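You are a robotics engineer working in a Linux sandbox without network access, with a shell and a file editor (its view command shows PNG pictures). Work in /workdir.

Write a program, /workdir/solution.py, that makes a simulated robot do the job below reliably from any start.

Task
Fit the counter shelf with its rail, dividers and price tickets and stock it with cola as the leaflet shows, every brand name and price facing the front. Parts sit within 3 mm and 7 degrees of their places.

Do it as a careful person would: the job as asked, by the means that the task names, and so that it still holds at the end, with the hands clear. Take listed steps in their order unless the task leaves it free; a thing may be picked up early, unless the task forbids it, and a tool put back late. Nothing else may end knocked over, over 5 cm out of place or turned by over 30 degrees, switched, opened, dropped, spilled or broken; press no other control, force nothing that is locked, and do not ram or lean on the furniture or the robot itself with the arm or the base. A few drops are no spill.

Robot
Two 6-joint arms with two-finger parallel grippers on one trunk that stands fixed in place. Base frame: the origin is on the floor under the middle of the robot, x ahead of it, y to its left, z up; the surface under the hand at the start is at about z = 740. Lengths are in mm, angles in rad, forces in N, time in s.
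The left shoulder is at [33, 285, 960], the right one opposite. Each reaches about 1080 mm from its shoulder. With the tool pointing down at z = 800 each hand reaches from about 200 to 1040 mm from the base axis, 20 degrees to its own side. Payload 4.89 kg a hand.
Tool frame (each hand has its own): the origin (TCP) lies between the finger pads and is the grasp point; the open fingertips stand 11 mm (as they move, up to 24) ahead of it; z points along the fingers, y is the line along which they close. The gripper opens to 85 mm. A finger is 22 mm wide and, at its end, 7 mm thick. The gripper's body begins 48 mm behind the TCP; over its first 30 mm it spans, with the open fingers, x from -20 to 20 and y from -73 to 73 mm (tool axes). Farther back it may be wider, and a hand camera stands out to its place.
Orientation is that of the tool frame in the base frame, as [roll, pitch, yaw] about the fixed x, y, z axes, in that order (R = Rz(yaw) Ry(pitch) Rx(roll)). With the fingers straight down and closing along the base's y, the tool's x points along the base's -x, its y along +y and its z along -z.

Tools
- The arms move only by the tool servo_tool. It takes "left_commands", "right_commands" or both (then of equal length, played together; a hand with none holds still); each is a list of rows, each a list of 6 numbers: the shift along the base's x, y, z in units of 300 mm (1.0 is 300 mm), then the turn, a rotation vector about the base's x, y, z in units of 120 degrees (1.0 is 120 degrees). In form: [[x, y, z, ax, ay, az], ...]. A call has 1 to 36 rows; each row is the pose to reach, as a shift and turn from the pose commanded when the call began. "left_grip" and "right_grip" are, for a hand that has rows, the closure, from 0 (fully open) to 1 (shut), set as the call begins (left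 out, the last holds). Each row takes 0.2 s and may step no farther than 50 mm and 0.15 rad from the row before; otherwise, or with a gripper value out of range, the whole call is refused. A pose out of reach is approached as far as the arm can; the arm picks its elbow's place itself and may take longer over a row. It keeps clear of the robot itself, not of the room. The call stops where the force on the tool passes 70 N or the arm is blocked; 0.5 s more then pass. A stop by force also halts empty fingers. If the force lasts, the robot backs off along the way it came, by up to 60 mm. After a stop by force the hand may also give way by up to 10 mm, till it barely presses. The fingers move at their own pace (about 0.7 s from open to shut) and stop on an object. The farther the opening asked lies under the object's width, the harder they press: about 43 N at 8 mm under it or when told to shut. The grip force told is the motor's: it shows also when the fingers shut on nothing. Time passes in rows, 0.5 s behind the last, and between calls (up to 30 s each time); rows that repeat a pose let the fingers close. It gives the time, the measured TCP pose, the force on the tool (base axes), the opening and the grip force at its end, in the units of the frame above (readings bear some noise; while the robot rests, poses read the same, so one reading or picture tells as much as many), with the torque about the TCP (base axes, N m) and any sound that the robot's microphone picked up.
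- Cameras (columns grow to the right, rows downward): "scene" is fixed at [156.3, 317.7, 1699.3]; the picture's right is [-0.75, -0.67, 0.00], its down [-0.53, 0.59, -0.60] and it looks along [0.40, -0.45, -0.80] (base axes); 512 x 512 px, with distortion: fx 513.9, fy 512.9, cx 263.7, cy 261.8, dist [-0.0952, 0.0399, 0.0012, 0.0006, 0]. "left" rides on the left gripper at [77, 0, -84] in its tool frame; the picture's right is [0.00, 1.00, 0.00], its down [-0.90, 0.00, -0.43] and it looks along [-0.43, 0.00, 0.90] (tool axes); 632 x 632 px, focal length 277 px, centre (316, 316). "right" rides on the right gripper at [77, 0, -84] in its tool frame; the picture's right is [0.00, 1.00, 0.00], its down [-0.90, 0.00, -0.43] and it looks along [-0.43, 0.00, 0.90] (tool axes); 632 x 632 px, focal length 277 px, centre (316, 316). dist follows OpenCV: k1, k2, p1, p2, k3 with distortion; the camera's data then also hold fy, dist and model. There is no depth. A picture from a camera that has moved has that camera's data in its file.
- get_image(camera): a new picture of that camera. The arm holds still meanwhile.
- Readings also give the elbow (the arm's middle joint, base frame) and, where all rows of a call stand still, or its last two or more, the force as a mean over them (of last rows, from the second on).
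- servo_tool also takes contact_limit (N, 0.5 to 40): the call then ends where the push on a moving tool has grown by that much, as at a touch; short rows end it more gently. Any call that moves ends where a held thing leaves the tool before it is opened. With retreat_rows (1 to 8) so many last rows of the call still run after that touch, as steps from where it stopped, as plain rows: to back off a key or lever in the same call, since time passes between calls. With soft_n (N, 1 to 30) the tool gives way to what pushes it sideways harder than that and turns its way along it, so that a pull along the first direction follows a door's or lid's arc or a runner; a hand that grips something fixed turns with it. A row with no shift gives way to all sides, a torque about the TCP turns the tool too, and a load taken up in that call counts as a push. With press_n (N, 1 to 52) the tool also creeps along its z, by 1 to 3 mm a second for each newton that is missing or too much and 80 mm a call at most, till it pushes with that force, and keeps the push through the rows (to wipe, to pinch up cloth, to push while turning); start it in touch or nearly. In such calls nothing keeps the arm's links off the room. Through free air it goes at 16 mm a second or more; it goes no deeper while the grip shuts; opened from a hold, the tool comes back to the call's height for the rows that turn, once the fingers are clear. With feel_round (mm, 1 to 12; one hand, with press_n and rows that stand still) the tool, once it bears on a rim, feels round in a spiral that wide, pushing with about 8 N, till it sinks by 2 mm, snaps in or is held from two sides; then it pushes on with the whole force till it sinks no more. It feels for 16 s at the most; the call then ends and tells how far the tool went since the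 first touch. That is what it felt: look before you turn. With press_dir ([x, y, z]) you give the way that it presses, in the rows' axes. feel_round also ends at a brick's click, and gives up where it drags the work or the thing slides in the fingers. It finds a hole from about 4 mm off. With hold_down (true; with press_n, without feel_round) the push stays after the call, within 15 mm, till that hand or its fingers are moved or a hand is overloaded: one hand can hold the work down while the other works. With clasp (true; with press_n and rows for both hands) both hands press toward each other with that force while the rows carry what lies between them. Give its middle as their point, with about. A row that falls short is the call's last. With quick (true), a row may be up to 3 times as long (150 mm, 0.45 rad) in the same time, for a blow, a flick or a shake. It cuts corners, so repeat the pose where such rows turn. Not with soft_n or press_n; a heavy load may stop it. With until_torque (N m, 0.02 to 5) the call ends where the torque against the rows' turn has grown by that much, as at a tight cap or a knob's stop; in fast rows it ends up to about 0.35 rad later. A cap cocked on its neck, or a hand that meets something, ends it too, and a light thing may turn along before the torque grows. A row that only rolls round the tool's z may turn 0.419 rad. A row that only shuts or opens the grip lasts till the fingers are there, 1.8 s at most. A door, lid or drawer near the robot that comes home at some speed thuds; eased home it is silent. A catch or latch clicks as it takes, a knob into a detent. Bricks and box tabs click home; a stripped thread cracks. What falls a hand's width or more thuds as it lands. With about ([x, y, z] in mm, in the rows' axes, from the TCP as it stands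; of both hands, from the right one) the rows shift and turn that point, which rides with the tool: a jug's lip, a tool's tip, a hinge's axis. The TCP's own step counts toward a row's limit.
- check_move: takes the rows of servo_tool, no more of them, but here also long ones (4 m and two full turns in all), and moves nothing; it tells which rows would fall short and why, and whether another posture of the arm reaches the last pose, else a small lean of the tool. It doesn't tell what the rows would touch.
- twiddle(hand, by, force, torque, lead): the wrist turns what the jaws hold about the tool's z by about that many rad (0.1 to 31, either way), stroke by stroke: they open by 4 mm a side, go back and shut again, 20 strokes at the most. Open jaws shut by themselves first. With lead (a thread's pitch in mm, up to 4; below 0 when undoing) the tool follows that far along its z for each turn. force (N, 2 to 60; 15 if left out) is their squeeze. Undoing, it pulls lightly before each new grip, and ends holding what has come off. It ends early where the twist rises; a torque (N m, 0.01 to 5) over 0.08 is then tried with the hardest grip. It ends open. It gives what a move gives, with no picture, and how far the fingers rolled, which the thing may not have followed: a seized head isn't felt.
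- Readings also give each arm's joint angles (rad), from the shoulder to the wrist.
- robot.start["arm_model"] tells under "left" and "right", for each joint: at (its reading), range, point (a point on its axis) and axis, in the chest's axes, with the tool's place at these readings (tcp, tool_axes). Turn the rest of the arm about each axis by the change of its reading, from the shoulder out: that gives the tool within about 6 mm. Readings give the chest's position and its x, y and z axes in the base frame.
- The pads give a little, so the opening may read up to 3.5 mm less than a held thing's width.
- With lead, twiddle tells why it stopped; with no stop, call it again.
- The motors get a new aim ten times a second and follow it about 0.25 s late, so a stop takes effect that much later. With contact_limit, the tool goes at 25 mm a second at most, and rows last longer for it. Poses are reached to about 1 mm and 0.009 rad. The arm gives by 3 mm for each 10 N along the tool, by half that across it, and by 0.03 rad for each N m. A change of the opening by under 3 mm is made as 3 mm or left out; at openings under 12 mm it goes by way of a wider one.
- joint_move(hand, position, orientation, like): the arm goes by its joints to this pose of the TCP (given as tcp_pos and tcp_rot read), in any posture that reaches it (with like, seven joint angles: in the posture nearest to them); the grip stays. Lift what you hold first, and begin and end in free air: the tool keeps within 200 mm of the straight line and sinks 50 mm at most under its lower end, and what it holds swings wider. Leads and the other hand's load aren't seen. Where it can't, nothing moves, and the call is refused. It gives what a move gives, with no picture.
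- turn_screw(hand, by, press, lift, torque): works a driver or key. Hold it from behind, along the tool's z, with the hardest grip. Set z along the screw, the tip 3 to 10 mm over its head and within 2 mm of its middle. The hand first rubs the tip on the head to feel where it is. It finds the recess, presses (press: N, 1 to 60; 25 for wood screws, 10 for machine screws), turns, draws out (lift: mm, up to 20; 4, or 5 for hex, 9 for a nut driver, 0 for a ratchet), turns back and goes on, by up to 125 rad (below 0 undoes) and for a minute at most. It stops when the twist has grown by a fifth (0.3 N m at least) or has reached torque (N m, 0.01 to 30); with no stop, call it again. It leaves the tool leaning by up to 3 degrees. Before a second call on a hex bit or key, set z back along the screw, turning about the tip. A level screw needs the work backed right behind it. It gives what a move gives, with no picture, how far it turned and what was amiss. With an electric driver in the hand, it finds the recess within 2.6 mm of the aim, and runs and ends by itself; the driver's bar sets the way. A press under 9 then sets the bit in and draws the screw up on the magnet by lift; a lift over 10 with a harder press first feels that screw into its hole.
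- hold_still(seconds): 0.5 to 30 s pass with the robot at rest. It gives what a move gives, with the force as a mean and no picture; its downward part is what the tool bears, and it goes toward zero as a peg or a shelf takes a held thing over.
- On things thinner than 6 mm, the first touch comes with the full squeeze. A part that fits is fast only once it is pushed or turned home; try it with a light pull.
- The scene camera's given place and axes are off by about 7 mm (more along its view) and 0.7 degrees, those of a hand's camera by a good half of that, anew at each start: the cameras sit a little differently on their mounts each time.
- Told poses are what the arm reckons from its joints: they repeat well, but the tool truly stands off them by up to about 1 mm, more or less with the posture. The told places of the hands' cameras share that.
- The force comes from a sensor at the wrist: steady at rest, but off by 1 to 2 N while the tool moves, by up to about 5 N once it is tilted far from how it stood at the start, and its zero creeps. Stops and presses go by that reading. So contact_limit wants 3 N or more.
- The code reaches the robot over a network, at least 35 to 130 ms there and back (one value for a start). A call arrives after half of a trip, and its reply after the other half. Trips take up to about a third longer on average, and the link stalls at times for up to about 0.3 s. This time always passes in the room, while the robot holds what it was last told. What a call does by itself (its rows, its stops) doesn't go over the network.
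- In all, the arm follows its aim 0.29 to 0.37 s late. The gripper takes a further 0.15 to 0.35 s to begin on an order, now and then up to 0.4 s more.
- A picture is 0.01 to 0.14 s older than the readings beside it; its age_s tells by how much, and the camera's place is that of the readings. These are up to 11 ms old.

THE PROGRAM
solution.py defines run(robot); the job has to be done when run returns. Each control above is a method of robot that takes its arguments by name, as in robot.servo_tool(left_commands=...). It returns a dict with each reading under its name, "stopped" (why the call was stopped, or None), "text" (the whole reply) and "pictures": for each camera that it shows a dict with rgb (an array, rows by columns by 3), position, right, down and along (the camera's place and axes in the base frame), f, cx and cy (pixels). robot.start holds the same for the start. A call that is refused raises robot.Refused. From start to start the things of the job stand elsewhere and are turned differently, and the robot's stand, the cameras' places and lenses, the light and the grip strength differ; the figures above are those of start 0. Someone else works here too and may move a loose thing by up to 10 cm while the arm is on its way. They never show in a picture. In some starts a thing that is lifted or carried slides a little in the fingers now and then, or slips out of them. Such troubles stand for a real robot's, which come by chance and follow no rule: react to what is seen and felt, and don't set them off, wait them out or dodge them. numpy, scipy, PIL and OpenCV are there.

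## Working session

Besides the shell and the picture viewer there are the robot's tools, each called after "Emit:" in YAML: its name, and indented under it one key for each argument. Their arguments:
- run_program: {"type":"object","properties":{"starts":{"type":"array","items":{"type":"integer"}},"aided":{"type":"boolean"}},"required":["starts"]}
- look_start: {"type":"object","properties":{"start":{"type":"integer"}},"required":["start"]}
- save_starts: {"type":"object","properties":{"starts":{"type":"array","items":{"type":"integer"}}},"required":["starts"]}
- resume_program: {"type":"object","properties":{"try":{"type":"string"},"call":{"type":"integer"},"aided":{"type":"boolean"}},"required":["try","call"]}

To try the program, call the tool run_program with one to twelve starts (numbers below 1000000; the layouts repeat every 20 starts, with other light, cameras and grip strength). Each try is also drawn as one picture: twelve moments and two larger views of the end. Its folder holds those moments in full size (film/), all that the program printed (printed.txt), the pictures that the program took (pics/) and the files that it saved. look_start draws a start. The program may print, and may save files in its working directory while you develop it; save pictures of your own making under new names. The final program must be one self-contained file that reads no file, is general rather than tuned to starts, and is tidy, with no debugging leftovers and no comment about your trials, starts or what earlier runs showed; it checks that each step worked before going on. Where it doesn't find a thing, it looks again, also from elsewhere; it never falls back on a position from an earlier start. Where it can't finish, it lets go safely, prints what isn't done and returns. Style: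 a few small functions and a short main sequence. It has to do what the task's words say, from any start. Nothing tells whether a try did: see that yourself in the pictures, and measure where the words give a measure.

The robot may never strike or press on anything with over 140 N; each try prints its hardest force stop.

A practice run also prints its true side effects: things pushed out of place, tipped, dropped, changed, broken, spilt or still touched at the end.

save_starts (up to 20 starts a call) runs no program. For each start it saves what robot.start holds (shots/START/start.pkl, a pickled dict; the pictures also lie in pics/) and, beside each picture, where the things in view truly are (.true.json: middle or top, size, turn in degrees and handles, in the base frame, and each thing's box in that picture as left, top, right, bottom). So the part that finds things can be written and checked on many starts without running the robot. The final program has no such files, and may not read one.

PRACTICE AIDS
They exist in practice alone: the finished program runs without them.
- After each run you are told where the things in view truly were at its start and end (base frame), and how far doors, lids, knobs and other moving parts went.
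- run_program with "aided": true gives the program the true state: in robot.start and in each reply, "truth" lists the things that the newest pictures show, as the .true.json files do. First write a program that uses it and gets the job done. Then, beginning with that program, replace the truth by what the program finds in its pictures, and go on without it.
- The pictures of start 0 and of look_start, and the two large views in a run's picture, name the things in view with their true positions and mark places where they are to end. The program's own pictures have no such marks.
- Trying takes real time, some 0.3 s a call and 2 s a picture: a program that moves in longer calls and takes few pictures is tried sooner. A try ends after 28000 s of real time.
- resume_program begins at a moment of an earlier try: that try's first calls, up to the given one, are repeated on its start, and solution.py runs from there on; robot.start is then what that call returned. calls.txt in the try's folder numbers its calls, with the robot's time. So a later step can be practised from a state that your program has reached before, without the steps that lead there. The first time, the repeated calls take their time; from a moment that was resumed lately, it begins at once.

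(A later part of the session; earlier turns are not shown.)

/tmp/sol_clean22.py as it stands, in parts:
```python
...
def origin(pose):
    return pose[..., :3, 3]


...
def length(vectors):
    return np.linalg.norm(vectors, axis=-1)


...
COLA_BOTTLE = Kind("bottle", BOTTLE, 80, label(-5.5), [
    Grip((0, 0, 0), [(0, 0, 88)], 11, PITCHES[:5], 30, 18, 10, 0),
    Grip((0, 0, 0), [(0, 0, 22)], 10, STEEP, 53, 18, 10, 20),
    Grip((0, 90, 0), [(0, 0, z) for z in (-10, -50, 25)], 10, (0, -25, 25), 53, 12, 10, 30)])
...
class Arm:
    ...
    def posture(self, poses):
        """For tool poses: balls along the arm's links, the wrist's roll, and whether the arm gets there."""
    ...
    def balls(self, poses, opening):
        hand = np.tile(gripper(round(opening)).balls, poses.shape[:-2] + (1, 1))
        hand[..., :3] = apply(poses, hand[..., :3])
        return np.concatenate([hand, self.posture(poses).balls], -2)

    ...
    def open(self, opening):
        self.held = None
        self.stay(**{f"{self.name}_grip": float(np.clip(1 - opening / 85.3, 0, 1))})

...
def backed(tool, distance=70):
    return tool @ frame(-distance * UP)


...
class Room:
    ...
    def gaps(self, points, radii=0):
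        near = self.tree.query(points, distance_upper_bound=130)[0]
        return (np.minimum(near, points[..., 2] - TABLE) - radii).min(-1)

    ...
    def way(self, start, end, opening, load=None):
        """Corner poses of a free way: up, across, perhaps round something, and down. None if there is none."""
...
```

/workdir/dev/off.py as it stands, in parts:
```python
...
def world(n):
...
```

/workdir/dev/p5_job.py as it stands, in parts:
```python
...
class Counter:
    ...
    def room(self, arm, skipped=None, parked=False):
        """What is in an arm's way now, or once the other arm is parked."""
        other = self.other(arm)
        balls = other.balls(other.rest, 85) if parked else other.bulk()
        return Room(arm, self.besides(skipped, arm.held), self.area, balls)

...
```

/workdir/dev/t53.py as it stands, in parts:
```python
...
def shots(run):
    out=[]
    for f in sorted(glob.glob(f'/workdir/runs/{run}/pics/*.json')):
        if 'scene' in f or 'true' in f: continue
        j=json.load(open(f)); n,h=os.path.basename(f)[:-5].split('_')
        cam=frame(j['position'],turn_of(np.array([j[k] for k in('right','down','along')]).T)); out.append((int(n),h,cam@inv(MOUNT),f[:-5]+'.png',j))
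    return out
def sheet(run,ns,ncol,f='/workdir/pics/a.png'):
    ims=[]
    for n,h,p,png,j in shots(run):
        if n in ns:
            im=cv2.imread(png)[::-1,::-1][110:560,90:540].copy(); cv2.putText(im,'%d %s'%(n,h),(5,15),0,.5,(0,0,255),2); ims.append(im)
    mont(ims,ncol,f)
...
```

```bash
cd /workdir; cat dev/t53.py dev/off.py dev/ed.py dev/mk.sh dev/tail.py dev/x_drop.py; cat /tmp/cfg.py; ls; ls runs 2>/dev/null | tail -30
```

```text
exec(open("/workdir/dev/off.py").read())
import json
MOUNT=np.eye(4); MOUNT[:3,:3]=Rotation.from_matrix(np.array([[0,1,0],[-.9,0,-.43],[-.43,0,.9]]).T).as_matrix(); MOUNT[:3,3]=[77,0,-84]
def shots(run):
    out=[]
    for f in sorted(glob.glob(f'/workdir/runs/{run}/pics/*.json')):
        if 'scene' in f or 'true' in f: continue
        j=json.load(open(f)); n,h=os.path.basename(f)[:-5].split('_')
        cam=frame(j['position'],turn_of(np.array([j[k] for k in('right','down','along')]).T)); out.append((int(n),h,cam@inv(MOUNT),f[:-5]+'.png',j))
    return out
def sheet(run,ns,ncol,f='/workdir/pics/a.png'):
    ims=[]
    for n,h,p,png,j in shots(run):
        if n in ns:
            im=cv2.imread(png)[::-1,::-1][110:560,90:540].copy(); cv2.putText(im,'%d %s'%(n,h),(5,15),0,.5,(0,0,255),2); ims.append(im)
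    mont(ims,ncol,f)
if __name__=='__main__':
    for n,h,p,png,j in shots(sys.argv[1]):
        if int(sys.argv[2])<=n<=int(sys.argv[3]): print(n,h,origin(p).round(),'tilt %.0f'%tilt_of(p,-1),turn_of(p@inv(DOWN)).round())
import sys,glob,pickle,time,os,re
sys.path.insert(0,'/workdir/dev')
for _f in sorted(glob.glob('/workdir/dev/p[1-5]_*.py')): exec(compile(open(_f).read(),_f,'exec'))
KD=dict(rail=RAIL,divider=DIVIDER,yellow=YELLOW_TICKET,green=GREEN_TICKET,can=COLA_CAN,bottle=COLA_BOTTLE)
def kind(t):
    for k in ('counter','rail','divider','yellow','green','can','bottle','leaflet','slotted'):
        if k in t['name']: return k
def tpose(t):
    k=kind(t); return frame(np.array(t['centre'])-(50*UP if k=='counter' else 0),UP*(t['yaw']+(0 if k=='divider' else 90)))
def layouts():
    out={}
    for l in open('/workdir/all.txt'):
        if l.startswith('---'): cur=out.setdefault(int(l.split()[1]),[]); continue
        m=re.match(r'\s+(.*?) (\[.*?\]) (\[.*?\]) (\S+)',l); cur.append(dict(name=m[1],centre=eval(m[2]),yaw=float(m[4])))
    return out
def show(p): return '%s r%s'%(origin(p).round(1),turn_of(p).round(1))
def draw(v,items,others=(),z=1.):
    im=cv2.resize(v.raw,None,fx=z,fy=z,interpolation=cv2.INTER_CUBIC)
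    for shape,pose in items:
        pts,px,out=trace(shape,pose,v,[o for o in others if o.pose is not pose],2,np.eye(4)); p0=v.project(apply(pose,pts))
        for p,q in zip(p0,px): cv2.circle(im,tuple(((p+.5)*z*8-4).astype(int)),int(5*min(z,2)),(0,255,0) if length(p-q)<1 else (255,0,0),-1,cv2.LINE_AA,3)
    return im
def crop(v,th,W,size=380):
    px=v.project(apply(th.pose,th.shape.skin)); lo,hi=px.min(0),px.max(0); r=(hi-lo).max()/2+8; c=(lo+hi)/2; z=min(8,size/2/r)
    im=draw(v,[(th.shape,th.pose)],W,z); return cv2.getRectSubPix(im,(size,size),tuple(map(float,c*z)))[::-1,::-1,::-1]
def mont(ims,n,f='/workdir/pics/a.png'):
    ims=list(ims)
    while len(ims)%n: ims.append(ims[0]*0)
    cv2.imwrite(f,np.vstack([np.hstack(ims[i:i+n]) for i in range(0,len(ims),n)]))
class Dummy:
    def __init__(s,n): s.start=pickle.load(open(f'/workdir/shots/{n}/start.pkl','rb'))
def world(n):
    c=Counter(Dummy(n))
    for a in c.arms: a.pose=a.aim=a.rest
    for t in layouts()[n]:
        k=kind(t)
        if k=='counter': c.shelf=Thing(SHELF,tpose(t))
        elif k in KD: c.things.append(Thing(KD[k].shape,tpose(t),KD[k])); c.things[-1].front_known=True
        elif k=='leaflet': c.leaflet=Thing(LEAFLET,tpose(t)@frame((-97,0,-133)))
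    rail=[t.pose for t in c.things if t.kind is RAIL][0]
    c.rack=Thing(RACK,rail@frame((-36,0,-30))); c.field=np.percentile([origin(t.pose)[:2] for t in c.things],[0,100],axis=0)
    c.area=origin(c.shelf.pose)[:2]+[[-267,-700],[490,700]]
    return c
np.set_printoptions(suppress=True,linewidth=200)
def calls(run):
    f=open(f'/workdir/runs/{run}/calls.pkl','rb'); out=[]
    try:
        while True: out.append(pickle.load(f))
    except EOFError: return out
def pics(run,ns,ncol,sc=.6,f='/workdir/pics/a.png'):
    C=calls(run); ims=[]
    for n in ns:
        im=list(C[n][2]['pictures'].values())[0]['rgb'][::-1,::-1,::-1]
        im=cv2.resize(im,None,fx=sc,fy=sc,interpolation=cv2.INTER_AREA if sc<1 else cv2.INTER_CUBIC); cv2.putText(im,'%d %s'%(n,C[n][1].get('camera','')),(5,15),0,.5,(0,0,255),2); ims.append(im)
    mont(ims,ncol,f)
def sub(p,a,b):
    s=open(p).read(); assert s.count(a)==1,(p,a,s.count(a)); open(p,'w').write(s.replace(a,b))
def between(p,a,b,new):
    s=open(p).read(); assert s.count(a)==1,(p,a,s.count(a)); i=s.index(a); j=s.index(b,i+1) if b else len(s); open(p,'w').write(s[:i]+new+s[j:])
P1,P2,P3,P4,P5=['/workdir/dev/'+f for f in('p1_geom.py','p2_models.py','p3_vision.py','p4_arm.py','p5_job.py')]
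#!/bin/bash
cd /workdir; cat dev/p[1-5]_*.py dev/tail.py "$@" > solution.py; python -c "import solution" && wc -l solution.py


# ================================================================ DEV TAIL
import pickle as _pk, time as _tm, traceback as _tb, zlib as _zl
_T0 = _tm.time(); np.set_printoptions(suppress=True, linewidth=200)
_LOGFILE = 'log.txt'
_P = None
def _log(*a):
    print('[%d %.0fs %.0fs]' % (_P.n if _P else 0, _P.clock if _P else 0, _tm.time() - _T0), *a, file=open(_LOGFILE, 'a'))
def _show(p): return '%s r%s' % (origin(p).round(1), turn_of(p).round(1))
class _Proxy:
    def __init__(s, robot, record=True):
        s.r = robot; s.start = robot.start; s.Refused = robot.Refused; s.n = 0; s.clock = 0; s.truth = list(robot.start.get('truth') or [])
        s.f = open('calls.pkl', 'wb') if record else None
        if s.f: _pk.dump(('start', {}, robot.start), s.f)
    def __getattr__(s, name):
        def call(**kw):
            rep = getattr(s.r, name)(**kw); s.n += 1; s.clock = rep.get('clock', s.clock)
            if rep.get('truth'): s.truth = rep['truth']
            if s.f: _pk.dump((name, kw, rep), s.f); s.f.flush()
            if rep.get('stopped'): 'changed by as much' in rep['stopped'] or _log('  stopped:', rep['stopped'][:120])
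            return rep
        return call
def _err(thing):
    name = thing.kind.name.split()[0] if thing.kind else 'counter'
    ts = [t for t in _P.truth if name in t['name']]
    if not ts: return ''
    c = origin(thing.pose) + (50 * UP if name == 'counter' else 0)
    t = min(ts, key=lambda t: length(np.subtract(t['centre'], c)))
    yaw = np.degrees(np.arctan2(thing.pose[1, 0], thing.pose[0, 0])) - t['yaw'] - (0 if name == 'divider' else 90)
    m = 180 if name in ('rail', 'divider') else 360
    return 'ERR %s yaw %.1f tilt %.1f/%s' % ((c - t['centre']).round(1), (yaw + m / 2) % m - m / 2, tilt_of(thing.pose), t['tilt'])
def _wrap(name, after=None, before=None):
    f = globals()[name]
    def g(*a, **k):
        if before: before(*a, **k)
        r = f(*a, **k)
        if after: after(r, *a, **k)
        return r
    globals()[name] = g
_View = View.__init__
def _vinit(s, picture, *a):
    _View(s, picture, *a); s.raw = picture['rgb']; s.n = _P.n if _P else 0
View.__init__ = _vinit
_last = {}
_wrap('fit', lambda r, *a, **k: _last.update(support=r[1]))
_wrap('read_front', lambda r, *a: _last.update(label='lead %.0f' % r))
_wrap('judge', lambda r, *a: _last.setdefault('scores', []).append((round(float(_last['support']), 2), round(float(r[1]), 2))))
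_wrap('measure', lambda r, c, t, v, *a: _log('  measure', t.kind.name, '%.2f' % r if r > FAINT else 'False', _show(t.pose), [s[1] for s in _last.get('scores', [])][:5], _last.get('label', ''), len(v), _err(t)), lambda *a: _last.clear())
_wrap('locate_shelf', lambda r, c, v: _log('  shelf', _show(c.shelf.pose), '%.2f' % _last['support'], _err(c.shelf)))
_wrap('find_leaflet', lambda r, c, v: _log('  leaflet', c.leaflet and _show(c.leaflet.pose), '%.2f' % _last['support']))
_wrap('survey', lambda r, c: _log('SURVEYED', _show(c.shelf.pose), _err(c.shelf), [_show(a.mount) for a in c.arms], len(c.things), 'things', [round(float(min([misfit(t, c.goal(p)) for t in c.things if t.kind is p.kind] + [9])), 2) for p in PLACES]), lambda c: _log('SURVEY'))
_wrap('plan', lambda r, c, t, *a: _log('PLAN', t.kind.name, _show(t.pose), r and (r.arm.name, 'tilts %d %d' % (tilt_of(t.pose @ r.grasp.pose, -1), tilt_of(r.goal @ r.grasp.pose, -1)), float(r.grasp.width), _show(r.goal))))
_wrap('take', lambda r, c, m: _log('  taken', _show(m.thing.pose), '%.2f' % _last['support'], m.arm.opening, _err(m.thing)))
_wrap('put_in', lambda r, c, m: _log('PUT', m.thing.kind.name, bool(m.arm.held) and 'STILL HELD' or '', [round(float(misfit(m.thing, c.goal(p))), 2) for p in PLACES if p.kind is m.thing.kind and length(origin(c.goal(p) - m.thing.pose)) < 30]))
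_wrap('put_aside', lambda r, c, m: _log('ASIDE', m.thing.kind.name))
_wrap('drag', lambda r, c, t: _log('PLAN DRAG', r, _show(t.pose)))
_wrap('examine', None, lambda c, t: _log('EXAMINE', t.kind.name))
_line_up = Arm.line_up
def _lu(s, pose):
    f = lambda: '%s %s' % (origin((pose - s.held.pose) @ frame(-s.held.shape.half[2] * UP)).round(1), turn_of(pose @ inv(s.held.pose)).round(1))
    a, n = f(), _P.n; _line_up(s, pose); _log('  line_up', a, '->', f(), _P.n - n)
Arm.line_up = _lu
_Trouble = Trouble.__init__
def _tinit(s, *a):
    _Trouble(s, *a); _log('TROUBLE', *a, 'support %.2f' % _last.get('support', -1))
Trouble.__init__ = _tinit
_run = run
def run(robot, record=True):
    global _P
    _P = _Proxy(robot, record)
    try: _run(_P)
    except Exception:
        _log(_tb.format_exc()); raise
    _log('END')

# ---- drop harness
_R = np.random.default_rng()
_servo, _take, _next = Arm.servo, take, next_place
_left = {}
def take(counter, move):
    giver = counter.holder(move.thing); _take(counter, move); k = move.thing.kind.name
    _left.setdefault(k, _DROPS.get(k, 0))
    move.arm.drop_in = None
    if _left[k] and not giver and not fallen(move.thing) and not getattr(counter, 'dirty', 0):
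        _left[k] -= 1; move.arm.drop_in = int(_R.integers(*_ROWS)); counter.dirty = 1
_put = put_in
def put_in(counter, move):
    _put(counter, move); counter.dirty = 0
def _drop_servo(s, poses, **o):
    n = getattr(s, 'drop_in', None)
    if s.held and n is not None:
        if n >= len(poses) and not o: s.drop_in -= len(poses); return _servo(s, poses, **o)
        s.drop_in = None
        if o: return _servo(s, poses, **o)
        if n: _servo(s, poses[:n])
        g = s.grasp; _log('DROP', s.held.kind.name, _show(s.held.pose))
        _servo(s, poses[n:n + 2], **{s.name + '_grip': max(0, 1 - (g.width + 16) / 85.3)})
        _servo(s, np.array([s.aim] * 3), **{s.name + '_grip': min(1, 1 - (g.width - g.squeeze) / 85.3)})
        return _servo(s, poses[n + 2:], **o) if len(poses) > n + 2 else False
    return _servo(s, poses, **o)
Arm.servo = _drop_servo
def next_place(counter, tries):
    for i, p in enumerate(PLACES):
        if i not in _ONLY: tries[p] = 99
    return _next(counter, tries)
TRIES = 7
_DROPS={'rail':1,'divider':1,'can':1,'bottle':1,'yellow ticket':1,'green ticket':1}; _ROWS=(2,7); _ONLY=[0,1,4,6,12,13]
all.txt
dev
pics
runs
shots
solution.py
start0
020_start32
020_start33
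020_start34
020_start35
020_start36
021_start37
021_start38
021_start39
021_start40
021_start42
021_start44
021_start47
021_start48
021_start51
021_start53
022_start100
022_start101
022_start102
022_start103
022_start104
022_start105
022_start106
022_start107
022_start108
022_start109
022_start110
022_start111
023_start108
023_start110
023_start111
```

```bash
cd /workdir; cat dev/p1_geom.py dev/p2_models.py
```

```text
"""Fits out the counter shelf and stocks it with cola as the leaflet shows.

Every thing is a small coloured model. The hand cameras find it by colour and measure it by its
outline; the same models serve to plan grips and paths that touch nothing else. While one hand
sets a part in, the other one watches. Lengths are in mm, angles in degrees, and poses are
4 x 4 matrices in the robot's base frame.
"""
from collections import namedtuple
from contextlib import suppress
from copy import copy
from functools import lru_cache
from itertools import islice, product

import cv2
import numpy as np
from numpy.linalg import inv
from scipy.spatial import cKDTree
from scipy.spatial.distance import cdist
from scipy.spatial.transform import Rotation

TABLE = 740.0
LEVELS = np.array([0, 6, 8, 20, 30])  # the table, the ticket pockets, the rack's slots and top, the shelf's floor
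UP = np.array([0.0, 0.0, 1.0])
SLIDE = 28  # how far a thing may slide down in the fingers and still be held
RANDOM = np.random.default_rng(0)
RED, YELLOW, GREEN, BLUE, PURPLE, PALE, DARK, ANY = (1 << bit for bit in range(8))


class Trouble(Exception):
    """A step did not work out."""


class Blocked(Trouble):
    """An arm did not get to where it was sent."""


# ---------------------------------------------------------------- poses

def frame(position=(0, 0, 0), turn=(0, 0, 0)):
    """Pose from a position and a rotation vector; either may be an array of them."""
    position, turn = np.broadcast_arrays(np.array(position, float), np.array(turn, float))
    pose = np.tile(np.eye(4), position.shape[:-1] + (1, 1))
    pose[..., :3, :3] = Rotation.from_rotvec(np.radians(turn).reshape(-1, 3)).as_matrix().reshape(turn.shape + (3,))
    pose[..., :3, 3] = position
    return pose


def spin(angle, axis=UP):
    return frame(turn=np.multiply.outer(angle, axis))


def turn_of(pose):
    return Rotation.from_matrix(pose[..., :3, :3]).as_rotvec(degrees=True)


def tilt_of(pose, upright=1):
    return np.degrees(np.arccos(np.clip(upright * pose[..., 2, 2], -1, 1)))


def origin(pose):
    return pose[..., :3, 3]


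def apply(pose, points):
    return points @ np.swapaxes(pose[..., :3, :3], -1, -2) + pose[..., None, :3, 3]


def length(vectors):
    return np.linalg.norm(vectors, axis=-1)


def unit(vectors):
    return vectors / (length(vectors)[..., None] + 1e-9)


def dot(a, b):
    return (a * b).sum(-1)


X, Y = np.eye(3)[:2]
DOWN = spin(180, Y)
FLIPS = frame(turn=[(0, 0, 0), (0, 0, 180), (180, 0, 0), (0, 180, 0)])


# ---------------------------------------------------------------- shapes

Solid = namedtuple("Solid", "rings colours")
Edges = namedtuple("Edges", "point along normal beyond limit colour")


def box(x, y, z, colour=0, pose=np.eye(4)):
    (near, far), (right, left), (low, high) = np.sort([x, y, z])
    ring = np.array([(far, left, 0), (near, left, 0), (near, right, 0), (far, right, 0)], float)
    middle = 0 * ring + ring.mean(0)
    rings = np.array([middle + low * UP, ring + low * UP, ring + high * UP, middle + high * UP])
    return Solid(apply(pose, rings), np.full(3, colour))


def lathe(*profile):
    """A round solid from (radius, height, colour from there on), foot first."""
    ring = spin(np.arange(0, 360, 10))[:, :3, 0]
    return Solid(np.array([radius * ring + z * UP for radius, z, _ in profile]), np.array([p[2] for p in profile[:-1]]))


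def faces_of(solid):
    """The four corners of each face, counter-clockwise from outside, by ring and place in the ring."""
    onward = np.roll(solid.rings, -1, 1)
    return np.array([solid.rings[:-1], onward[:-1], onward[1:], solid.rings[1:]])


def skin_of(solid):
    """Points all over a solid's surface, some 3 mm apart."""
    points = []
    for a, b, c, d in faces_of(solid).reshape(4, -1, 3).swapaxes(0, 1):
        low, high = np.linspace([a, d], [b, c], int(max(length(b - a), length(c - d)) / 3) + 2, axis=1)
        points.append(np.linspace(low, high, int(length(d - a) / 3) + 2).reshape(-1, 3))
    return np.concatenate(points)


def edges_of(solid):
    """Points along each coloured face's border, with the normals of that face and of the face beyond."""
    faces = faces_of(solid)
    normal = unit(np.cross(faces[2] - faces[0], faces[3] - faces[1]))
    colours = solid.colours[:, None, None]
    below, above = (np.roll(normal, k, 0) * (np.roll(colours, k, 0) == colours) for k in (1, -1))
    beyond = np.array([below, np.roll(normal, -1, 1), above, np.roll(normal, 1, 1)])
    for side, ring, place in np.ndindex(faces.shape[:3]):
        a, b, other = faces[side, ring, place], faces[(side + 1) % 4, ring, place], beyond[side, ring, place]
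        limit = 0.0 if faces.shape[2] > 4 and other.any() else 0.2
        count = int(np.ceil(length(b - a) / (3 + length(b - a) / 100))) if solid.colours[ring] else 0
        for point in np.linspace(a, b, 2 * count + 1)[1::2]:
            yield point, unit(b - a), normal[ring, place], other, limit, solid.colours[ring]


def select(table, rows):
    return type(table)(*(column[rows] for column in table))


def thin_out(points, cell):
    return points[np.unique(points // cell, axis=0, return_index=True)[1]]


class Shape:
    def __init__(self, *solids):
        self.low, self.high = (np.array([bound(s.rings, (0, 1)) for s in solids]) for bound in (np.min, np.max))
        self.half = np.maximum(self.high.max(0), -self.low.min(0))
        self.round = solids[0].rings.shape[1] > 4
        self.corners = np.concatenate([s.rings.reshape(-1, 3) for s in solids])
        self.skin = thin_out(np.concatenate([skin_of(s) for s in solids]), 2)
        self.edges = Edges(*map(np.array, zip(*(row for s in solids for row in edges_of(s)))))
        marks = select(self.edges, RANDOM.permutation(len(self.edges.point))[:250])
        self.marks = marks._replace(point=marks.point + 2 * np.cross(marks.normal, marks.along))

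    def height(self, poses):
        """How high over the table its lowest point is."""
        return apply(poses, self.corners)[..., 2].min(-1) - TABLE

    def grounded(self, poses, levels):
        return frame(np.multiply.outer(levels - self.height(poses), UP)) @ poses

    def settled(self, pose):
        """The nearest pose in which it stands or lies flat on the table, the rack or the shelf."""
        up = pose[2, :3]
        sides = [UP, -UP, unit(up * [1, 1, 0])] if self.round else [*np.eye(3), *-np.eye(3)]
        pose = pose @ frame(turn=Rotation.align_vectors(up, max(sides, key=up.dot))[0].as_rotvec(degrees=True))
        return self.grounded(pose, LEVELS[abs(LEVELS - self.height(pose)).argmin()])

    def unspun(self, pose, before):
        """A pose without the turn about a round shape's axis, which its outline cannot tell."""
        return pose @ spin(-turn_of(inv(before) @ pose)[2] * self.round)


Bulk = namedtuple("Bulk", "low high balls")


def fingertip(opening):
    """How far the fingertips stand ahead of the TCP."""
    return 24.5 - 13.5 * ((opening - 10) / 75) ** 2


@lru_cache(None)
def gripper(opening):
    """The hand in its tool frame as boxes, and as balls (x, y, z, radius) that fill them."""
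    gap, tip = opening / 2, fingertip(opening)
    finger = np.array([[(-11, gap, tip - 38), (11, gap + 8, tip)], [(-11, gap, tip - 40), (11, gap + 14, tip - 18)],
                       [(-19, gap + 2, -85), (19, gap + 32, tip - 38)]])
    body = [[(-20, -38, -88), (20, 38, -50)], [(-38, -38, -160), (38, 38, -84)],
            [(-57, -22, -125), (-30, 22, -86)], [(64, -18, -112), (97, 18, -78)]]
    low, high = np.sort(np.concatenate([finger, finger * [1, -1, 1], body]), 1).swapaxes(0, 1)
    balls = []
    for a, b in zip(low, high):
        radius = (b - a).min() / 2
        steps = [np.linspace(p + radius, q - radius, int(np.ceil((q - p) / radius - 1.01))) for p, q in zip(a, b)]
        balls += product(*steps, [radius])
    return Bulk(low, high, np.array(balls))


# ---------------------------------------------------------------- the things of the job
# Each has z up and its front towards -x when it is in its place.

def shelf_solids():
    yield box((-57, 89), (-176, 176), (3, 30), PALE)
    yield box((83, 89), (-176, 176), (30, 100), PALE)
    yield box((-89, -57), (-135, 135), (3, 6), PALE)
    for side in (-1, 1):
        yield box((-57, 83), (side * 172, side * 176), (30, 70), PALE)
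        yield box((-85.3, -73.7), (side * 54, side * 118), (6, 17.5))
        yield box((-52, -38), (side * 163, side * 172), (30, 62))
    for y in (-86, 0, 86):
        yield box((-39, -28), (y - 6.5, y + 6.5), (30, 52))
        yield box((73, 83), (y - 6.5, y + 6.5), (30, 70))


def plate(x, y, z, colour):
    return Shape(box((-x / 2, x / 2), (-y / 2, y / 2), (-z / 2, z / 2), colour))


SHELF = Shape(*shelf_solids())
LEAFLET = Shape(box((0, 3), (-210, 210), (0, 297), PALE, spin(27, Y)))
ROUND_LEAFLET = Shape(box((0, 3), (-235, 235), (-20, 297), PALE, spin(27, Y)))
RACK = Shape(box((-48, 48), (-180, 180), (0, 8), ANY),
             *(box((x - 2, x + 2), (-171, 171), (8, 20)) for x in (-42, -30, -6, 6, 30, 42)))
CAN = Shape(lathe((0, -67, 0), (23, -67, 0), (25.8, -50, PURPLE), (25.8, 53.5, 0), (24.3, 56.5, PURPLE),
                  (21.7, 63, 0), (22.2, 66.5, PALE), (0, 66.5, 0)))
BOTTLE = Shape(lathe((0, 80.5, 0), (15.3, 80.5, PURPLE), (15.3, 98, PURPLE), (0, 98, 0)),
               lathe((0, -98, 0), (24, -98, DARK), (26.8, -75, DARK), (26.8, -28, 0), (26.8, -25, PURPLE),
                     (26.8, 19.5, 0), (27.1, 22, DARK), (27.1, 36, DARK), (24.8, 48, DARK), (19.5, 60.2, 0),
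                     (13, 72, 0), (13, 80.5, 0)))

# A can as it is, and turned over; then its outline fits a little shifted.
CAN_ENDS = np.r_[FLIPS[:1], frame(np.outer([0, 4, 8, 12], UP)) @ FLIPS[2]]

# Light patches of a product's label: from and to (degrees from the front), foot, top, slant, brightness.
LABEL = [(-47.5, 40, 0, 20.5, 0.39, 1.0), (-35, 36, 5, 15, 0, 0.65), (-25, 27, -14.5, -1.5, 0, 0.75),
         (-15, 18, -21, -16, 0, 0.4), (-140.5, -82, -21.5, -6.5, 0, 0.7), (-140, -90, -5, 20, 0, 0.2),
         (91.5, 94.5, -19, 20, 0, 0.35), (144.5, 147.5, -19, 20, 0, 0.35), (100, 140, -8, 10, 0, 0.25),
         (158, 176, -20, 21, 0, 0.55),
         *[(a + bend, a + bend + 6, foot, foot + 17.5, slant, 0.85) for a in (-76.5, -65.5, 58.5, 69.5)
           for bend, foot, slant in ((0, -16, 0.4), (7, 1.5, -0.4))]]

# Points on a surface, and how bright each is if the thing is turned by each of the turns.
Artwork = namedtuple("Artwork", "points normals turns patterns")


def label(middle):
    angle, height = np.meshgrid(np.arange(-180.0, 180), np.arange(-21.0, 21, 2))
    pattern = 0 * angle
    for left, right, foot, top, slant, brightness in LABEL:
        upright = angle - slant * (height - foot)
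        pattern[(left < upright) & (upright < right) & (foot < height) & (height < top)] = brightness
    pattern, normals = cv2.GaussianBlur(pattern, (0, 0), 2, sigmaY=0.7), -spin(angle[:, ::2].ravel())[:, :3, 0]
    return Artwork(26.3 * normals + (height[:, ::2].reshape(-1, 1) + middle) * UP, normals, spin(np.arange(360)),
                   np.array([np.roll(pattern, turn, 1)[:, ::2].ravel() for turn in range(360)]))


def lettering(text, width, height, weight):
    canvas = cv2.putText(np.zeros((200, 1200), np.uint8), text, (30, 130), cv2.FONT_HERSHEY_SIMPLEX, 4, 255, weight)
    left, top, across, down = cv2.boundingRect(canvas)
    return cv2.resize(canvas[top:top + down, left:left + across], (width, height), interpolation=cv2.INTER_AREA)


def price(size, amount):
    across, height = np.meshgrid(np.arange(25.5, -26, -1), np.arange(22.5, -23, -1))
    front, pattern = np.stack([0 * across - 2.5, across, height], -1).reshape(-1, 3), 0 * across
    pattern[2:8, 1:51] -= lettering(f"COLA {size} ml", 50, 6, 12)
    pattern[14:32, 8:44] -= lettering(amount, 36, 18, 24)
    upright, blank = cv2.GaussianBlur(pattern, (0, 0), 1).ravel(), np.zeros(len(front))
    points, inverted = np.r_[front, front * [-1, -1, 1]], upright[::-1]
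    patterns = np.block([[upright, blank], [blank, upright], [inverted, blank], [blank, inverted]])
    return Artwork(points, unit(points * X), FLIPS, patterns)


# A grip: how the hand is turned from straight down, the points pinched, how far the fingertips go past
# them, the pitches allowed, the width there, how much wider the fingers open and how much narrower
# they shut, and a cost against plainer grips.
Grip = namedtuple("Grip", "turn points bite pitches width spare squeeze cost")
Grasps = namedtuple("Grasps", "pose pinch width spare squeeze cost")
PITCHES = (0, -15, 15, -30, 30, -45, 45)
STEEP = (-30, 30, -45, 45, -60, 60)


class Kind:
    """A sort of thing; lift is how high over its place it is brought in."""

    def __init__(self, name, shape, lift, artwork, grips):
        self.name, self.shape, self.lift, self.artwork = name, shape, lift, artwork
        self.symmetries = FLIPS[:1] if artwork else FLIPS
        self.load = thin_out(shape.skin, 10)
        self.grasps = Grasps(*map(np.array, zip(*(row for grip in grips for row in self.grasps_of(grip)))))

    def grasps_of(self, grip):
        """The tool poses of a grip at which the open hand does not touch the thing."""
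        tree, balls = cKDTree(self.shape.skin), gripper(grip.width + grip.spare).balls
        sides = spin(np.arange(0, 360, 15)) if self.shape.round else FLIPS
        depth = frame((grip.bite - fingertip(grip.width)) * UP)
        for (rank, point), pitch, half_turn in product(enumerate(grip.points), grip.pitches, FLIPS[:2]):
            pose, cost = frame(point, grip.turn) @ DOWN @ spin(pitch, Y) @ depth @ half_turn, grip.cost + 8 * bool(rank)
            if (tree.query(apply(pose, balls[:, :3]))[0] > balls[:, 3] + 2).all():
                for side in sides:
                    yield side @ pose, side[:3, :3] @ point, grip.width, grip.spare, grip.squeeze, cost


# The first grip of each kind is the usual one; the others are for things that have fallen.
RAIL = Kind("rail", plate(5, 342, 45, RED), 80, None, [
    Grip((0, 0, 90), [(0, y, 12) for y in (0, 43, 100)], 10, PITCHES, 5, 14, 10, 0),
    Grip((0, 90, 90), [(0, y, 0) for y in (60, 30, 90, 120, 150)], 1.5, [0], 45, 10, 10, 20)])
DIVIDER = Kind("divider", plate(123, 4, 60, BLUE), 85, None, [
    Grip((0, 0, 0), [(x, 0, 10) for x in (0, 25, 42)], 13, PITCHES, 4, 14, 10, 0),
    Grip((90, 0, 0), [(x, 0, 0) for x in (40, 52, 22)], 1, [0], 60, 10, 10, 20)])
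TICKET_GRIPS = [
    Grip((0, 0, 0), [(0, 0, 10)], 10, PITCHES, 56, 18, 3, 0),
    Grip((0, 0, 0), [(0, 0, 0)], -8, STEEP[:4], 56, 10, 3, 20),
    Grip((0, 0, 0), [(0, 0, 0)], -4.5, STEEP[4:], 56, 10, 3, 30),
    Grip((0, 0, 90), [(0, 0, 14)], 8, PITCHES[:5], 5, 14, 10, 20),
    Grip((0, 0, 90), [(0, 12, 10)], 8, PITCHES[5:], 5, 14, 10, 30),
    Grip((0, 90, 0), [(0, 0, z) for z in (0, 15)], 1.5, [0], 56, 10, 3, 30),
    Grip((120 / 3 ** 0.5,) * 3, [(0, y, 0) for y in (0, 18)], 1.5, [0], 50, 10, 3, 30)]
YELLOW_TICKET = Kind("yellow ticket", plate(5, 56, 50, YELLOW), 50, price(300, "2.50"), TICKET_GRIPS)
GREEN_TICKET = Kind("green ticket", plate(5, 56, 50, GREEN), 50, price(250, "2.00"), TICKET_GRIPS)
COLA_CAN = Kind("can", CAN, 80, label(0), [
    Grip((0, 0, 0), [(0, 0, 32), (0, 0, 42)], 10, PITCHES + STEEP[4:], 53, 18, 10, 0),
    Grip((0, 90, 0), [(0, 0, z) for z in (0, -35, 35)], 10, (0, -25, 25), 53, 12, 10, 30)])
COLA_BOTTLE = Kind("bottle", BOTTLE, 80, label(-5.5), [
    Grip((0, 0, 0), [(0, 0, 88)], 11, PITCHES[:5], 30, 18, 10, 0),
    Grip((0, 0, 0), [(0, 0, 22)], 10, STEEP, 53, 18, 10, 20),
    Grip((0, 90, 0), [(0, 0, z) for z in (-10, -50, 25)], 10, (0, -25, 25), 53, 12, 10, 30)])

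KINDS = [COLA_BOTTLE, COLA_CAN, RAIL, DIVIDER, YELLOW_TICKET, GREEN_TICKET]

# The leaflet's steps: what goes where, from the middle of the shelf's footprint on the table.
Place = namedtuple("Place", "kind position")
PLACES = [Place(RAIL, (-44.8, 0, 52.5)), *[Place(DIVIDER, (20.4, y, 60)) for y in (86, 0, -86)],
          *[Place(kind, (x, y, 30 + kind.shape.half[2])) for x in (50.5, -9.5)
            for kind, y in ((COLA_CAN, -43), (COLA_CAN, -129), (COLA_BOTTLE, 43), (COLA_BOTTLE, 129))],
          Place(YELLOW_TICKET, (-79.5, 86, 31)), Place(GREEN_TICKET, (-79.5, -86, 31))]


# How well a fit agrees with the pictures: below FAINT the thing is not there, above CLEAR it surely is.
FAINT, CLEAR = 0.15, 0.27


class Thing:
    def __init__(self, shape, pose, kind=None):
        self.shape, self.pose, self.kind = shape, pose, kind
        self.score = 1.0
        self.front_known = not (kind and kind.artwork)
```

```bash
cd /workdir; for r in 108 110 111; do echo == $r; cat runs/022_start$r/printed.txt | cut -c1-160 | head -50; done; nproc; free -g
```

```text
== 108
Looking again: the bottle slipped out.
Looking again: the bottle has moved.
Looking again: the bottle does not show in the hand.
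Looking again: the bottle does not show in the hand.
Looking again: the bottle does not show in the hand.
Looking again: the bottle does not show in the hand.
Looking again: the bottle does not show in the hand.
Looking again: the bottle is not where it was put.
Looking again: the left arm has no way back.
Looking again: the left arm has no way back.
Looking again: the left arm did not get there (out of reach).
Looking again: the left arm did not get there (out of reach).
Looking again: the left arm did not get there (out of reach).
Looking again: the left arm did not get there (out of reach).
Looking again: the left arm did not get there (out of reach).
Looking again: the left arm did not get there (out of reach).
Looking again: the left arm did not get there (out of reach).
Looking again: the left arm did not get there (out of reach).
Looking again: the left arm did not get there (out of reach).
Looking again: the left arm did not get there (out of reach).
Looking again: the left arm did not get there (out of reach).
Looking again: the left arm did not get there (out of reach).
Looking again: the left arm did not get there (out of reach).
Looking again: the left arm did not get there (out of reach).
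Looking again: the left arm did not get there (out of reach).
Looking again: the left arm did not get there (out of reach).
Looking again: the left arm did not get there (out of reach).
Looking again: the left arm did not get there (out of reach).
Looking again: the left arm did not get there (out of reach).
Looking again: the left arm did not get there (out of reach).
Looking again: the left arm did not get there (out of reach).
Looking again: the left arm did not get there (out of reach).
Looking again: the left arm did not get there (out of reach).
Looking again: the left arm did not get there (out of reach).
Looking again: the left arm did not get there (out of reach).
Looking again: the left arm did not get there (out of reach).
Looking again: the left arm did not get there (out of reach).
Looking again: the left arm did not get there (out of reach).
Looking again: the left arm did not get there (out of reach).
Looking again: the left arm did not get there (out of reach).
Looking again: the left arm did not get there (out of reach).
Not done: bottle at (50.5, 43), bottle at (50.5, 129), can at (-9.5, -43), can at (-9.5, -129), bottle at (-9.5, 43), bottle at (-9.5, 129), yellow ticket at (-
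== 110
Looking again: the divider slipped out.
Looking again: the bottle slipped out.
Looking again: the left arm has no way back.
Looking again: the left arm did not get there (out of reach).
Looking again: the left arm did not get there (out of reach).
Looking again: the left arm has no way back.
Looking again: the left arm did not get there (out of reach).
Looking again: the left arm did not get there (out of reach).
Looking again: the left arm did not get there (out of reach).
Looking again: the left arm did not get there (out of reach).
Looking again: the left arm did not get there (out of reach).
Looking again: the left arm did not get there (out of reach).
Looking again: the left arm did not get there (out of reach).
Looking again: the left arm did not get there (out of reach).
Looking again: the left arm did not get there (out of reach).
Looking again: the left arm did not get there (out of reach).
Looking again: the left arm did not get there (out of reach).
Looking again: the left arm did not get there (out of reach).
Looking again: the left arm did not get there (out of reach).
Looking again: the left arm did not get there (out of reach).
Looking again: the left arm did not get there (out of reach).
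Looking again: the left arm did not get there (out of reach).
Looking again: the left arm did not get there (out of reach).
Looking again: the left arm did not get there (out of reach).
Looking again: the left arm did not get there (out of reach).
Looking again: the left arm did not get there (out of reach).
Looking again: the left arm did not get there (out of reach).
Looking again: the left arm did not get there (out of reach).
Looking again: the left arm did not get there (out of reach).
Looking again: the left arm did not get there (out of reach).
Looking again: the left arm did not get there (out of reach).
Looking again: the left arm did not get there (out of reach).
Looking again: the left arm did not get there (out of reach).
Looking again: the left arm did not get there (out of reach).
Looking again: the left arm did not get there (out of reach).
Looking again: the left arm did not get there (out of reach).
Looking again: the left arm did not get there (out of reach).
Looking again: the left arm did not get there (out of reach).
Looking again: the left arm did not get there (out of reach).
Looking again: the left arm did not get there (out of reach).
Looking again: the left arm did not get there (out of reach).
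Looking again: the left arm did not get there (out of reach).
Not done: bottle at (50.5, 43), bottle at (50.5, 129), can at (-9.5, -43), can at (-9.5, -129), bottle at (-9.5, 43), bottle at (-9.5, 129), yellow ticket at (-
== 111
Looking again: there is no way for the bottle.
Looking again: there is no way for the bottle.
Looking again: there is no way for the bottle.
Looking again: there is no way for the bottle.
Looking again: there is no way for the bottle.
Looking again: there is no way for the bottle.
Looking again: there is no way for the bottle.
Looking again: there is no way for the bottle.
Looking again: there is no way for the bottle.
Not done: bottle at (50.5, 43)
2
               total        used        free      shared  buff/cache   available
Mem:               3           0           3           0           0           3
Swap:              0           0           0
```

```bash
cd /workdir; sed -n 320,350p runs/022_start110/calls.txt | cut -c1-220; python dev/t53.py 022_start110 290 340; echo; sed -n 565,590p runs/022_start108/calls.txt | cut -c1-220;  python dev/t53.py 022_start108 540 600
```

```text
320 669.3 s servo_tool
321 670.2 s servo_tool
322 671.8 s servo_tool
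323 672.8 s servo_tool
324 674.2 s servo_tool
325 675.3 s servo_tool
326 676.8 s servo_tool
327 677.7 s servo_tool
328 679.2 s servo_tool
329 680.2 s servo_tool
330 681.7 s servo_tool
331 682.6 s servo_tool
332 684.1 s servo_tool
333 685.0 s servo_tool
334 686.5 s servo_tool
335 687.5 s servo_tool
336 689.0 s servo_tool
337 690.0 s servo_tool
338 691.0 s servo_tool
339 692.1 s servo_tool
340 693.1 s servo_tool
341 694.1 s servo_tool
342 695.1 s servo_tool
343 696.2 s servo_tool
344 697.2 s servo_tool
345 698.1 s servo_tool
346 699.1 s servo_tool
347 700.1 s servo_tool
348 701.0 s servo_tool
349 702.0 s servo_tool
350 703.0 s servo_tool
295 right [ 574. -318.  919.] tilt 0 [  0.   0. -68.]
304 left [ 478.  -64. 1100.] tilt 30 [ -3. -29. -14.]
305 right [ 714. -128.  959.] tilt 1 [ 0.  1. 30.]
317 left [ 478.  -64. 1100.] tilt 30 [ -4. -29. -14.]
318 right [ 724. -128.  949.] tilt 0 [ 0.  0. 29.]
325 left [ 836.  196. 1009.] tilt 1 [ 0.  1. 54.]

565 1269.0 s servo_tool
566 1270.0 s servo_tool
567 1271.0 s servo_tool
568 1272.0 s servo_tool
569 1273.0 s servo_tool
570 1273.9 s servo_tool
571 1274.9 s servo_tool
572 1275.9 s servo_tool
573 1276.8 s servo_tool
574 1277.9 s servo_tool
575 1278.9 s servo_tool
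576 1279.8 s servo_tool
577 1280.8 s servo_tool
578 1281.7 s servo_tool
579 1282.7 s servo_tool
580 1283.7 s servo_tool
581 1284.6 s servo_tool
582 1285.6 s servo_tool
583 1286.5 s servo_tool
584 1287.5 s servo_tool
585 1288.5 s servo_tool
586 1289.4 s servo_tool
587 1290.4 s servo_tool
588 1291.3 s servo_tool
589 1292.3 s servo_tool
590 1293.3 s servo_tool
540 left [721.  95. 978.] tilt 30 [ -39.  -10. -145.]
543 right [463.  -9. 998.] tilt 20 [  0. -20.  -0.]
546 right [ 618.   50. 1017.] tilt 0 [-0.  0. -0.]
548 right [ 655.    1. 1017.] tilt 0 [ 0.  0. 90.]
551 right [ 657.   -3. 1017.] tilt 0 [ -0.  -0. -90.]
557 right [ 546.   48. 1086.] tilt 30 [  4. -30.  14.]
558 left [721.  95. 978.] tilt 30 [ -39.  -11. -145.]
563 right [ 546.   48. 1085.] tilt 30 [  4. -30.  14.]
564 left [724.  91. 983.] tilt 27 [ -38.   -6. -159.]
572 right [ 546.   47. 1085.] tilt 30 [  4. -30.  14.]
573 left [764. 103. 965.] tilt 27 [ -37.   -7. -154.]
```

```bash
cd /workdir; cat > dev/t54.py <<'E'
exec(open("/workdir/dev/t53.py").read().split("if __name__")[0])
def stuck(run,n,lay,dz,opening):
    c=world(lay); p=[s for s in shots(run) if s[0]==n][0][2]
    a=c.arms[0]; a.pose=a.aim=backed(p,dz); a.opening=opening
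    return c,a
if __name__=='__main__':
  for run,n,lay,dzs,op in (('022_start110',325,10,(-70,-40,-20,0,20,40),50),('022_start108',573,8,(-40,0,25,50),85)):
    for dz in dzs:
        c,a=stuck(run,n,lay,dz,op)
        if lay==8: c.things=[t for t in c.things if t.kind is not COLA_BOTTLE]
        else: c.things=[t for t in c.things if length(origin(t.pose-a.pose)[:2])>30]
        r=c.room(a); P=a.posture(a.aim); b=a.balls(a.aim,op)
        w=r.way(a.aim,a.rest,op)
        print(run,dz,origin(a.aim).round(),P.reached,P.roll.round(),r.gaps(b[:,:3],b[:,3]).round(),w and [origin(x).round() for x in w])
E
python dev/t54.py; sed -n 1,3p runs/022_start110/calls.txt; ls runs/022_start110 runs/022_start110/film
```

```text
022_start110 -70 [835. 196. 939.] True -60.0 94.0 [array([ 835.,  196., 1020.]), array([ 470.,  450., 1130.]), array([ 470.,  450., 1130.])]
022_start110 -40 [836. 196. 969.] True -60.0 113.0 [array([ 836.,  196., 1020.]), array([ 470.,  450., 1130.]), array([ 470.,  450., 1130.])]
022_start110 -20 [836. 196. 989.] True -60.0 117.0 [array([ 836.,  196., 1020.]), array([ 470.,  450., 1130.]), array([ 470.,  450., 1130.])]
022_start110 0 [ 836.  196. 1009.] True -60.0 125.0 [array([ 836.,  196., 1020.]), array([ 470.,  450., 1130.]), array([ 470.,  450., 1130.])]
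022_start110 20 [ 837.  196. 1029.] True -60.0 145.0 [array([ 837.,  196., 1029.]), array([ 470.,  450., 1130.]), array([ 470.,  450., 1130.])]
022_start110 40 [ 837.  196. 1049.] True -60.0 145.0 [array([ 837.,  196., 1049.]), array([ 470.,  450., 1130.]), array([ 470.,  450., 1130.])]
022_start108 -40 [747.  96. 929.] True 151.0 75.0 [array([ 747.,   96., 1020.]), array([ 470.,  450., 1130.]), array([ 470.,  450., 1130.])]
022_start108 0 [764. 103. 965.] True 151.0 112.0 [array([ 764.,  103., 1000.]), array([ 470.,  450., 1130.]), array([ 470.,  450., 1130.])]
022_start108 25 [775. 107. 987.] False 152.0 145.0 None
022_start108 50 [ 785.  111. 1009.] False 152.0 145.0 None
1 1.5 s servo_tool
2 3.8 s servo_tool
3 5.1 s servo_tool
runs/022_start110:
calls.txt
film
film.png
pics
printed.txt
solution.py

runs/022_start110/film:
00_0s.png
01_24s.png
02_50s.png
03_111s.png
04_139s.png
05_178s.png
06_225s.png
07_300s.png
08_374s.png
09_498s.png
10_621s.png
11_756s.png
```

```bash
cd /workdir; grep -c get_image runs/022_start110/calls.txt; sed -n 255,322p runs/022_start110/calls.txt | awk '{printf "%s:%s:%s  ", $1,$2,$4} END {print ""}'; ls runs/022_start110/pics | wc -l; wc -l runs/022_start1{08,10,11}/calls.txt; tail -c 600 runs/022_start110/printed.txt
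```

```text
60
255:546.6:servo_tool  256:546.7:get_image  257:547.7:servo_tool  258:551.6:servo_tool  259:553.5:servo_tool  260:556.6:servo_tool  261:560.1:servo_tool  262:561.0:servo_tool  263:565.5:servo_tool  264:565.6:get_image  265:565.7:get_image  266:567.7:servo_tool  267:572.4:servo_tool  268:573.5:servo_tool  269:574.3:servo_tool  270:575.2:servo_tool  271:576.3:servo_tool  272:577.2:servo_tool  273:579.5:servo_tool  274:581.2:servo_tool  275:582.7:servo_tool  276:582.7:get_image  277:582.9:get_image  278:587.3:servo_tool  279:595.4:servo_tool  280:599.2:servo_tool  281:601.1:servo_tool  282:605.0:servo_tool  283:605.9:servo_tool  284:605.9:get_image  285:607.0:servo_tool  286:610.8:servo_tool  287:612.7:servo_tool  288:621.3:servo_tool  289:623.1:servo_tool  290:625.0:servo_tool  291:626.2:servo_tool  292:628.1:servo_tool  293:629.5:servo_tool  294:631.4:servo_tool  295:632.7:servo_tool  296:634.6:servo_tool  297:635.8:servo_tool  298:637.7:servo_tool  299:638.9:servo_tool  300:640.8:servo_tool  301:642.5:servo_tool  302:643.7:servo_tool  303:645.4:servo_tool  304:646.3:servo_tool  305:647.2:servo_tool  306:649.1:servo_tool  307:650.2:servo_tool  308:652.1:servo_tool  309:653.1:servo_tool  310:655.0:servo_tool  311:655.9:servo_tool  312:657.8:servo_tool  313:658.8:servo_tool  314:660.8:servo_tool  315:661.7:servo_tool  316:663.8:servo_tool  317:664.7:servo_tool  318:666.8:servo_tool  319:667.7:servo_tool  320:669.3:servo_tool  321:670.2:servo_tool  322:671.8:servo_tool  
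126
  613 runs/022_start108/calls.txt
  399 runs/022_start110/calls.txt
  659 runs/022_start111/calls.txt
 1671 total
t get there (out of reach).
Looking again: the left arm did not get there (out of reach).
Looking again: the left arm did not get there (out of reach).
Looking again: the left arm did not get there (out of reach).
Looking again: the left arm did not get there (out of reach).
Looking again: the left arm did not get there (out of reach).
Looking again: the left arm did not get there (out of reach).
Not done: bottle at (50.5, 43), bottle at (50.5, 129), can at (-9.5, -43), can at (-9.5, -129), bottle at (-9.5, 43), bottle at (-9.5, 129), yellow ticket at (-79.5, 86), green ticket at (-79.5, -86)
```

```bash
cd /workdir; python dev/t53.py 022_start108 315 420; python - <<'E'
exec(open("/workdir/dev/t53.py").read().split("if __name__")[0])
ns=[s[0] for s in shots('022_start108') if 330<=s[0]<=412][-12:]
print(ns)
sheet('022_start108',[411,412,557,558,563,564],3)
E
```

```text
318 left [616. 359. 948.] tilt 15 [  2. -15.  15.]
322 left [840. 550. 907.] tilt 30 [ -31.  -18. -117.]
327 left [868. 325. 948.] tilt 15 [ 20.  -5. 149.]
335 left [760. 476. 820.] tilt 48 [-46. -23. -72.]
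343 left [ 433.  321. 1148.] tilt 0 [ 0. -0.  0.]
345 left [ 563.   82. 1148.] tilt 0 [-0.  0.  0.]
347 left [ 722.  332. 1148.] tilt 0 [-0.  0.  0.]
351 right [ 440. -341. 1159.] tilt 0 [-0.  0. -0.]
353 right [ 570. -101. 1159.] tilt 0 [-0.  0. -0.]
355 right [ 730. -351. 1159.] tilt 0 [-0.  0. -0.]
359 left [ 461.  109. 1000.] tilt 20 [ -0. -20.   0.]
362 left [ 616.   49. 1021.] tilt 0 [0. 0. 0.]
364 left [ 657.   97. 1021.] tilt 0 [-0.  0. 90.]
367 left [ 658.  100. 1021.] tilt 0 [ -0.   0. -90.]
372 right [463.  -9. 998.] tilt 20 [ -0. -20.  -0.]
375 right [ 617.   51. 1017.] tilt 0 [-0. -0. -0.]
377 right [ 655.    0. 1017.] tilt 0 [ 0.  0. 89.]
380 right [ 657.   -3. 1018.] tilt 0 [ -0.  -0. -90.]
386 left [612. 394. 948.] tilt 15 [ -0. -15.   0.]
390 left [840. 550. 906.] tilt 30 [ -31.  -18. -117.]
395 left [869. 325. 949.] tilt 15 [ 20.  -5. 149.]
402 left [743. 486. 809.] tilt 60 [-48.  47.  88.]
411 right [ 545.   48. 1086.] tilt 30 [  4. -30.  14.]
412 left [721.  95. 979.] tilt 30 [ -39.  -11. -145.]
415 left [721.  95. 979.] tilt 30 [ -39.  -11. -145.]
417 right [ 436. -322. 1148.] tilt 0 [-0. -0. -0.]
420 right [ 566.  -82. 1148.] tilt 0 [-0.  0. -0.]
[364, 367, 372, 375, 377, 380, 386, 390, 395, 402, 411, 412]
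```

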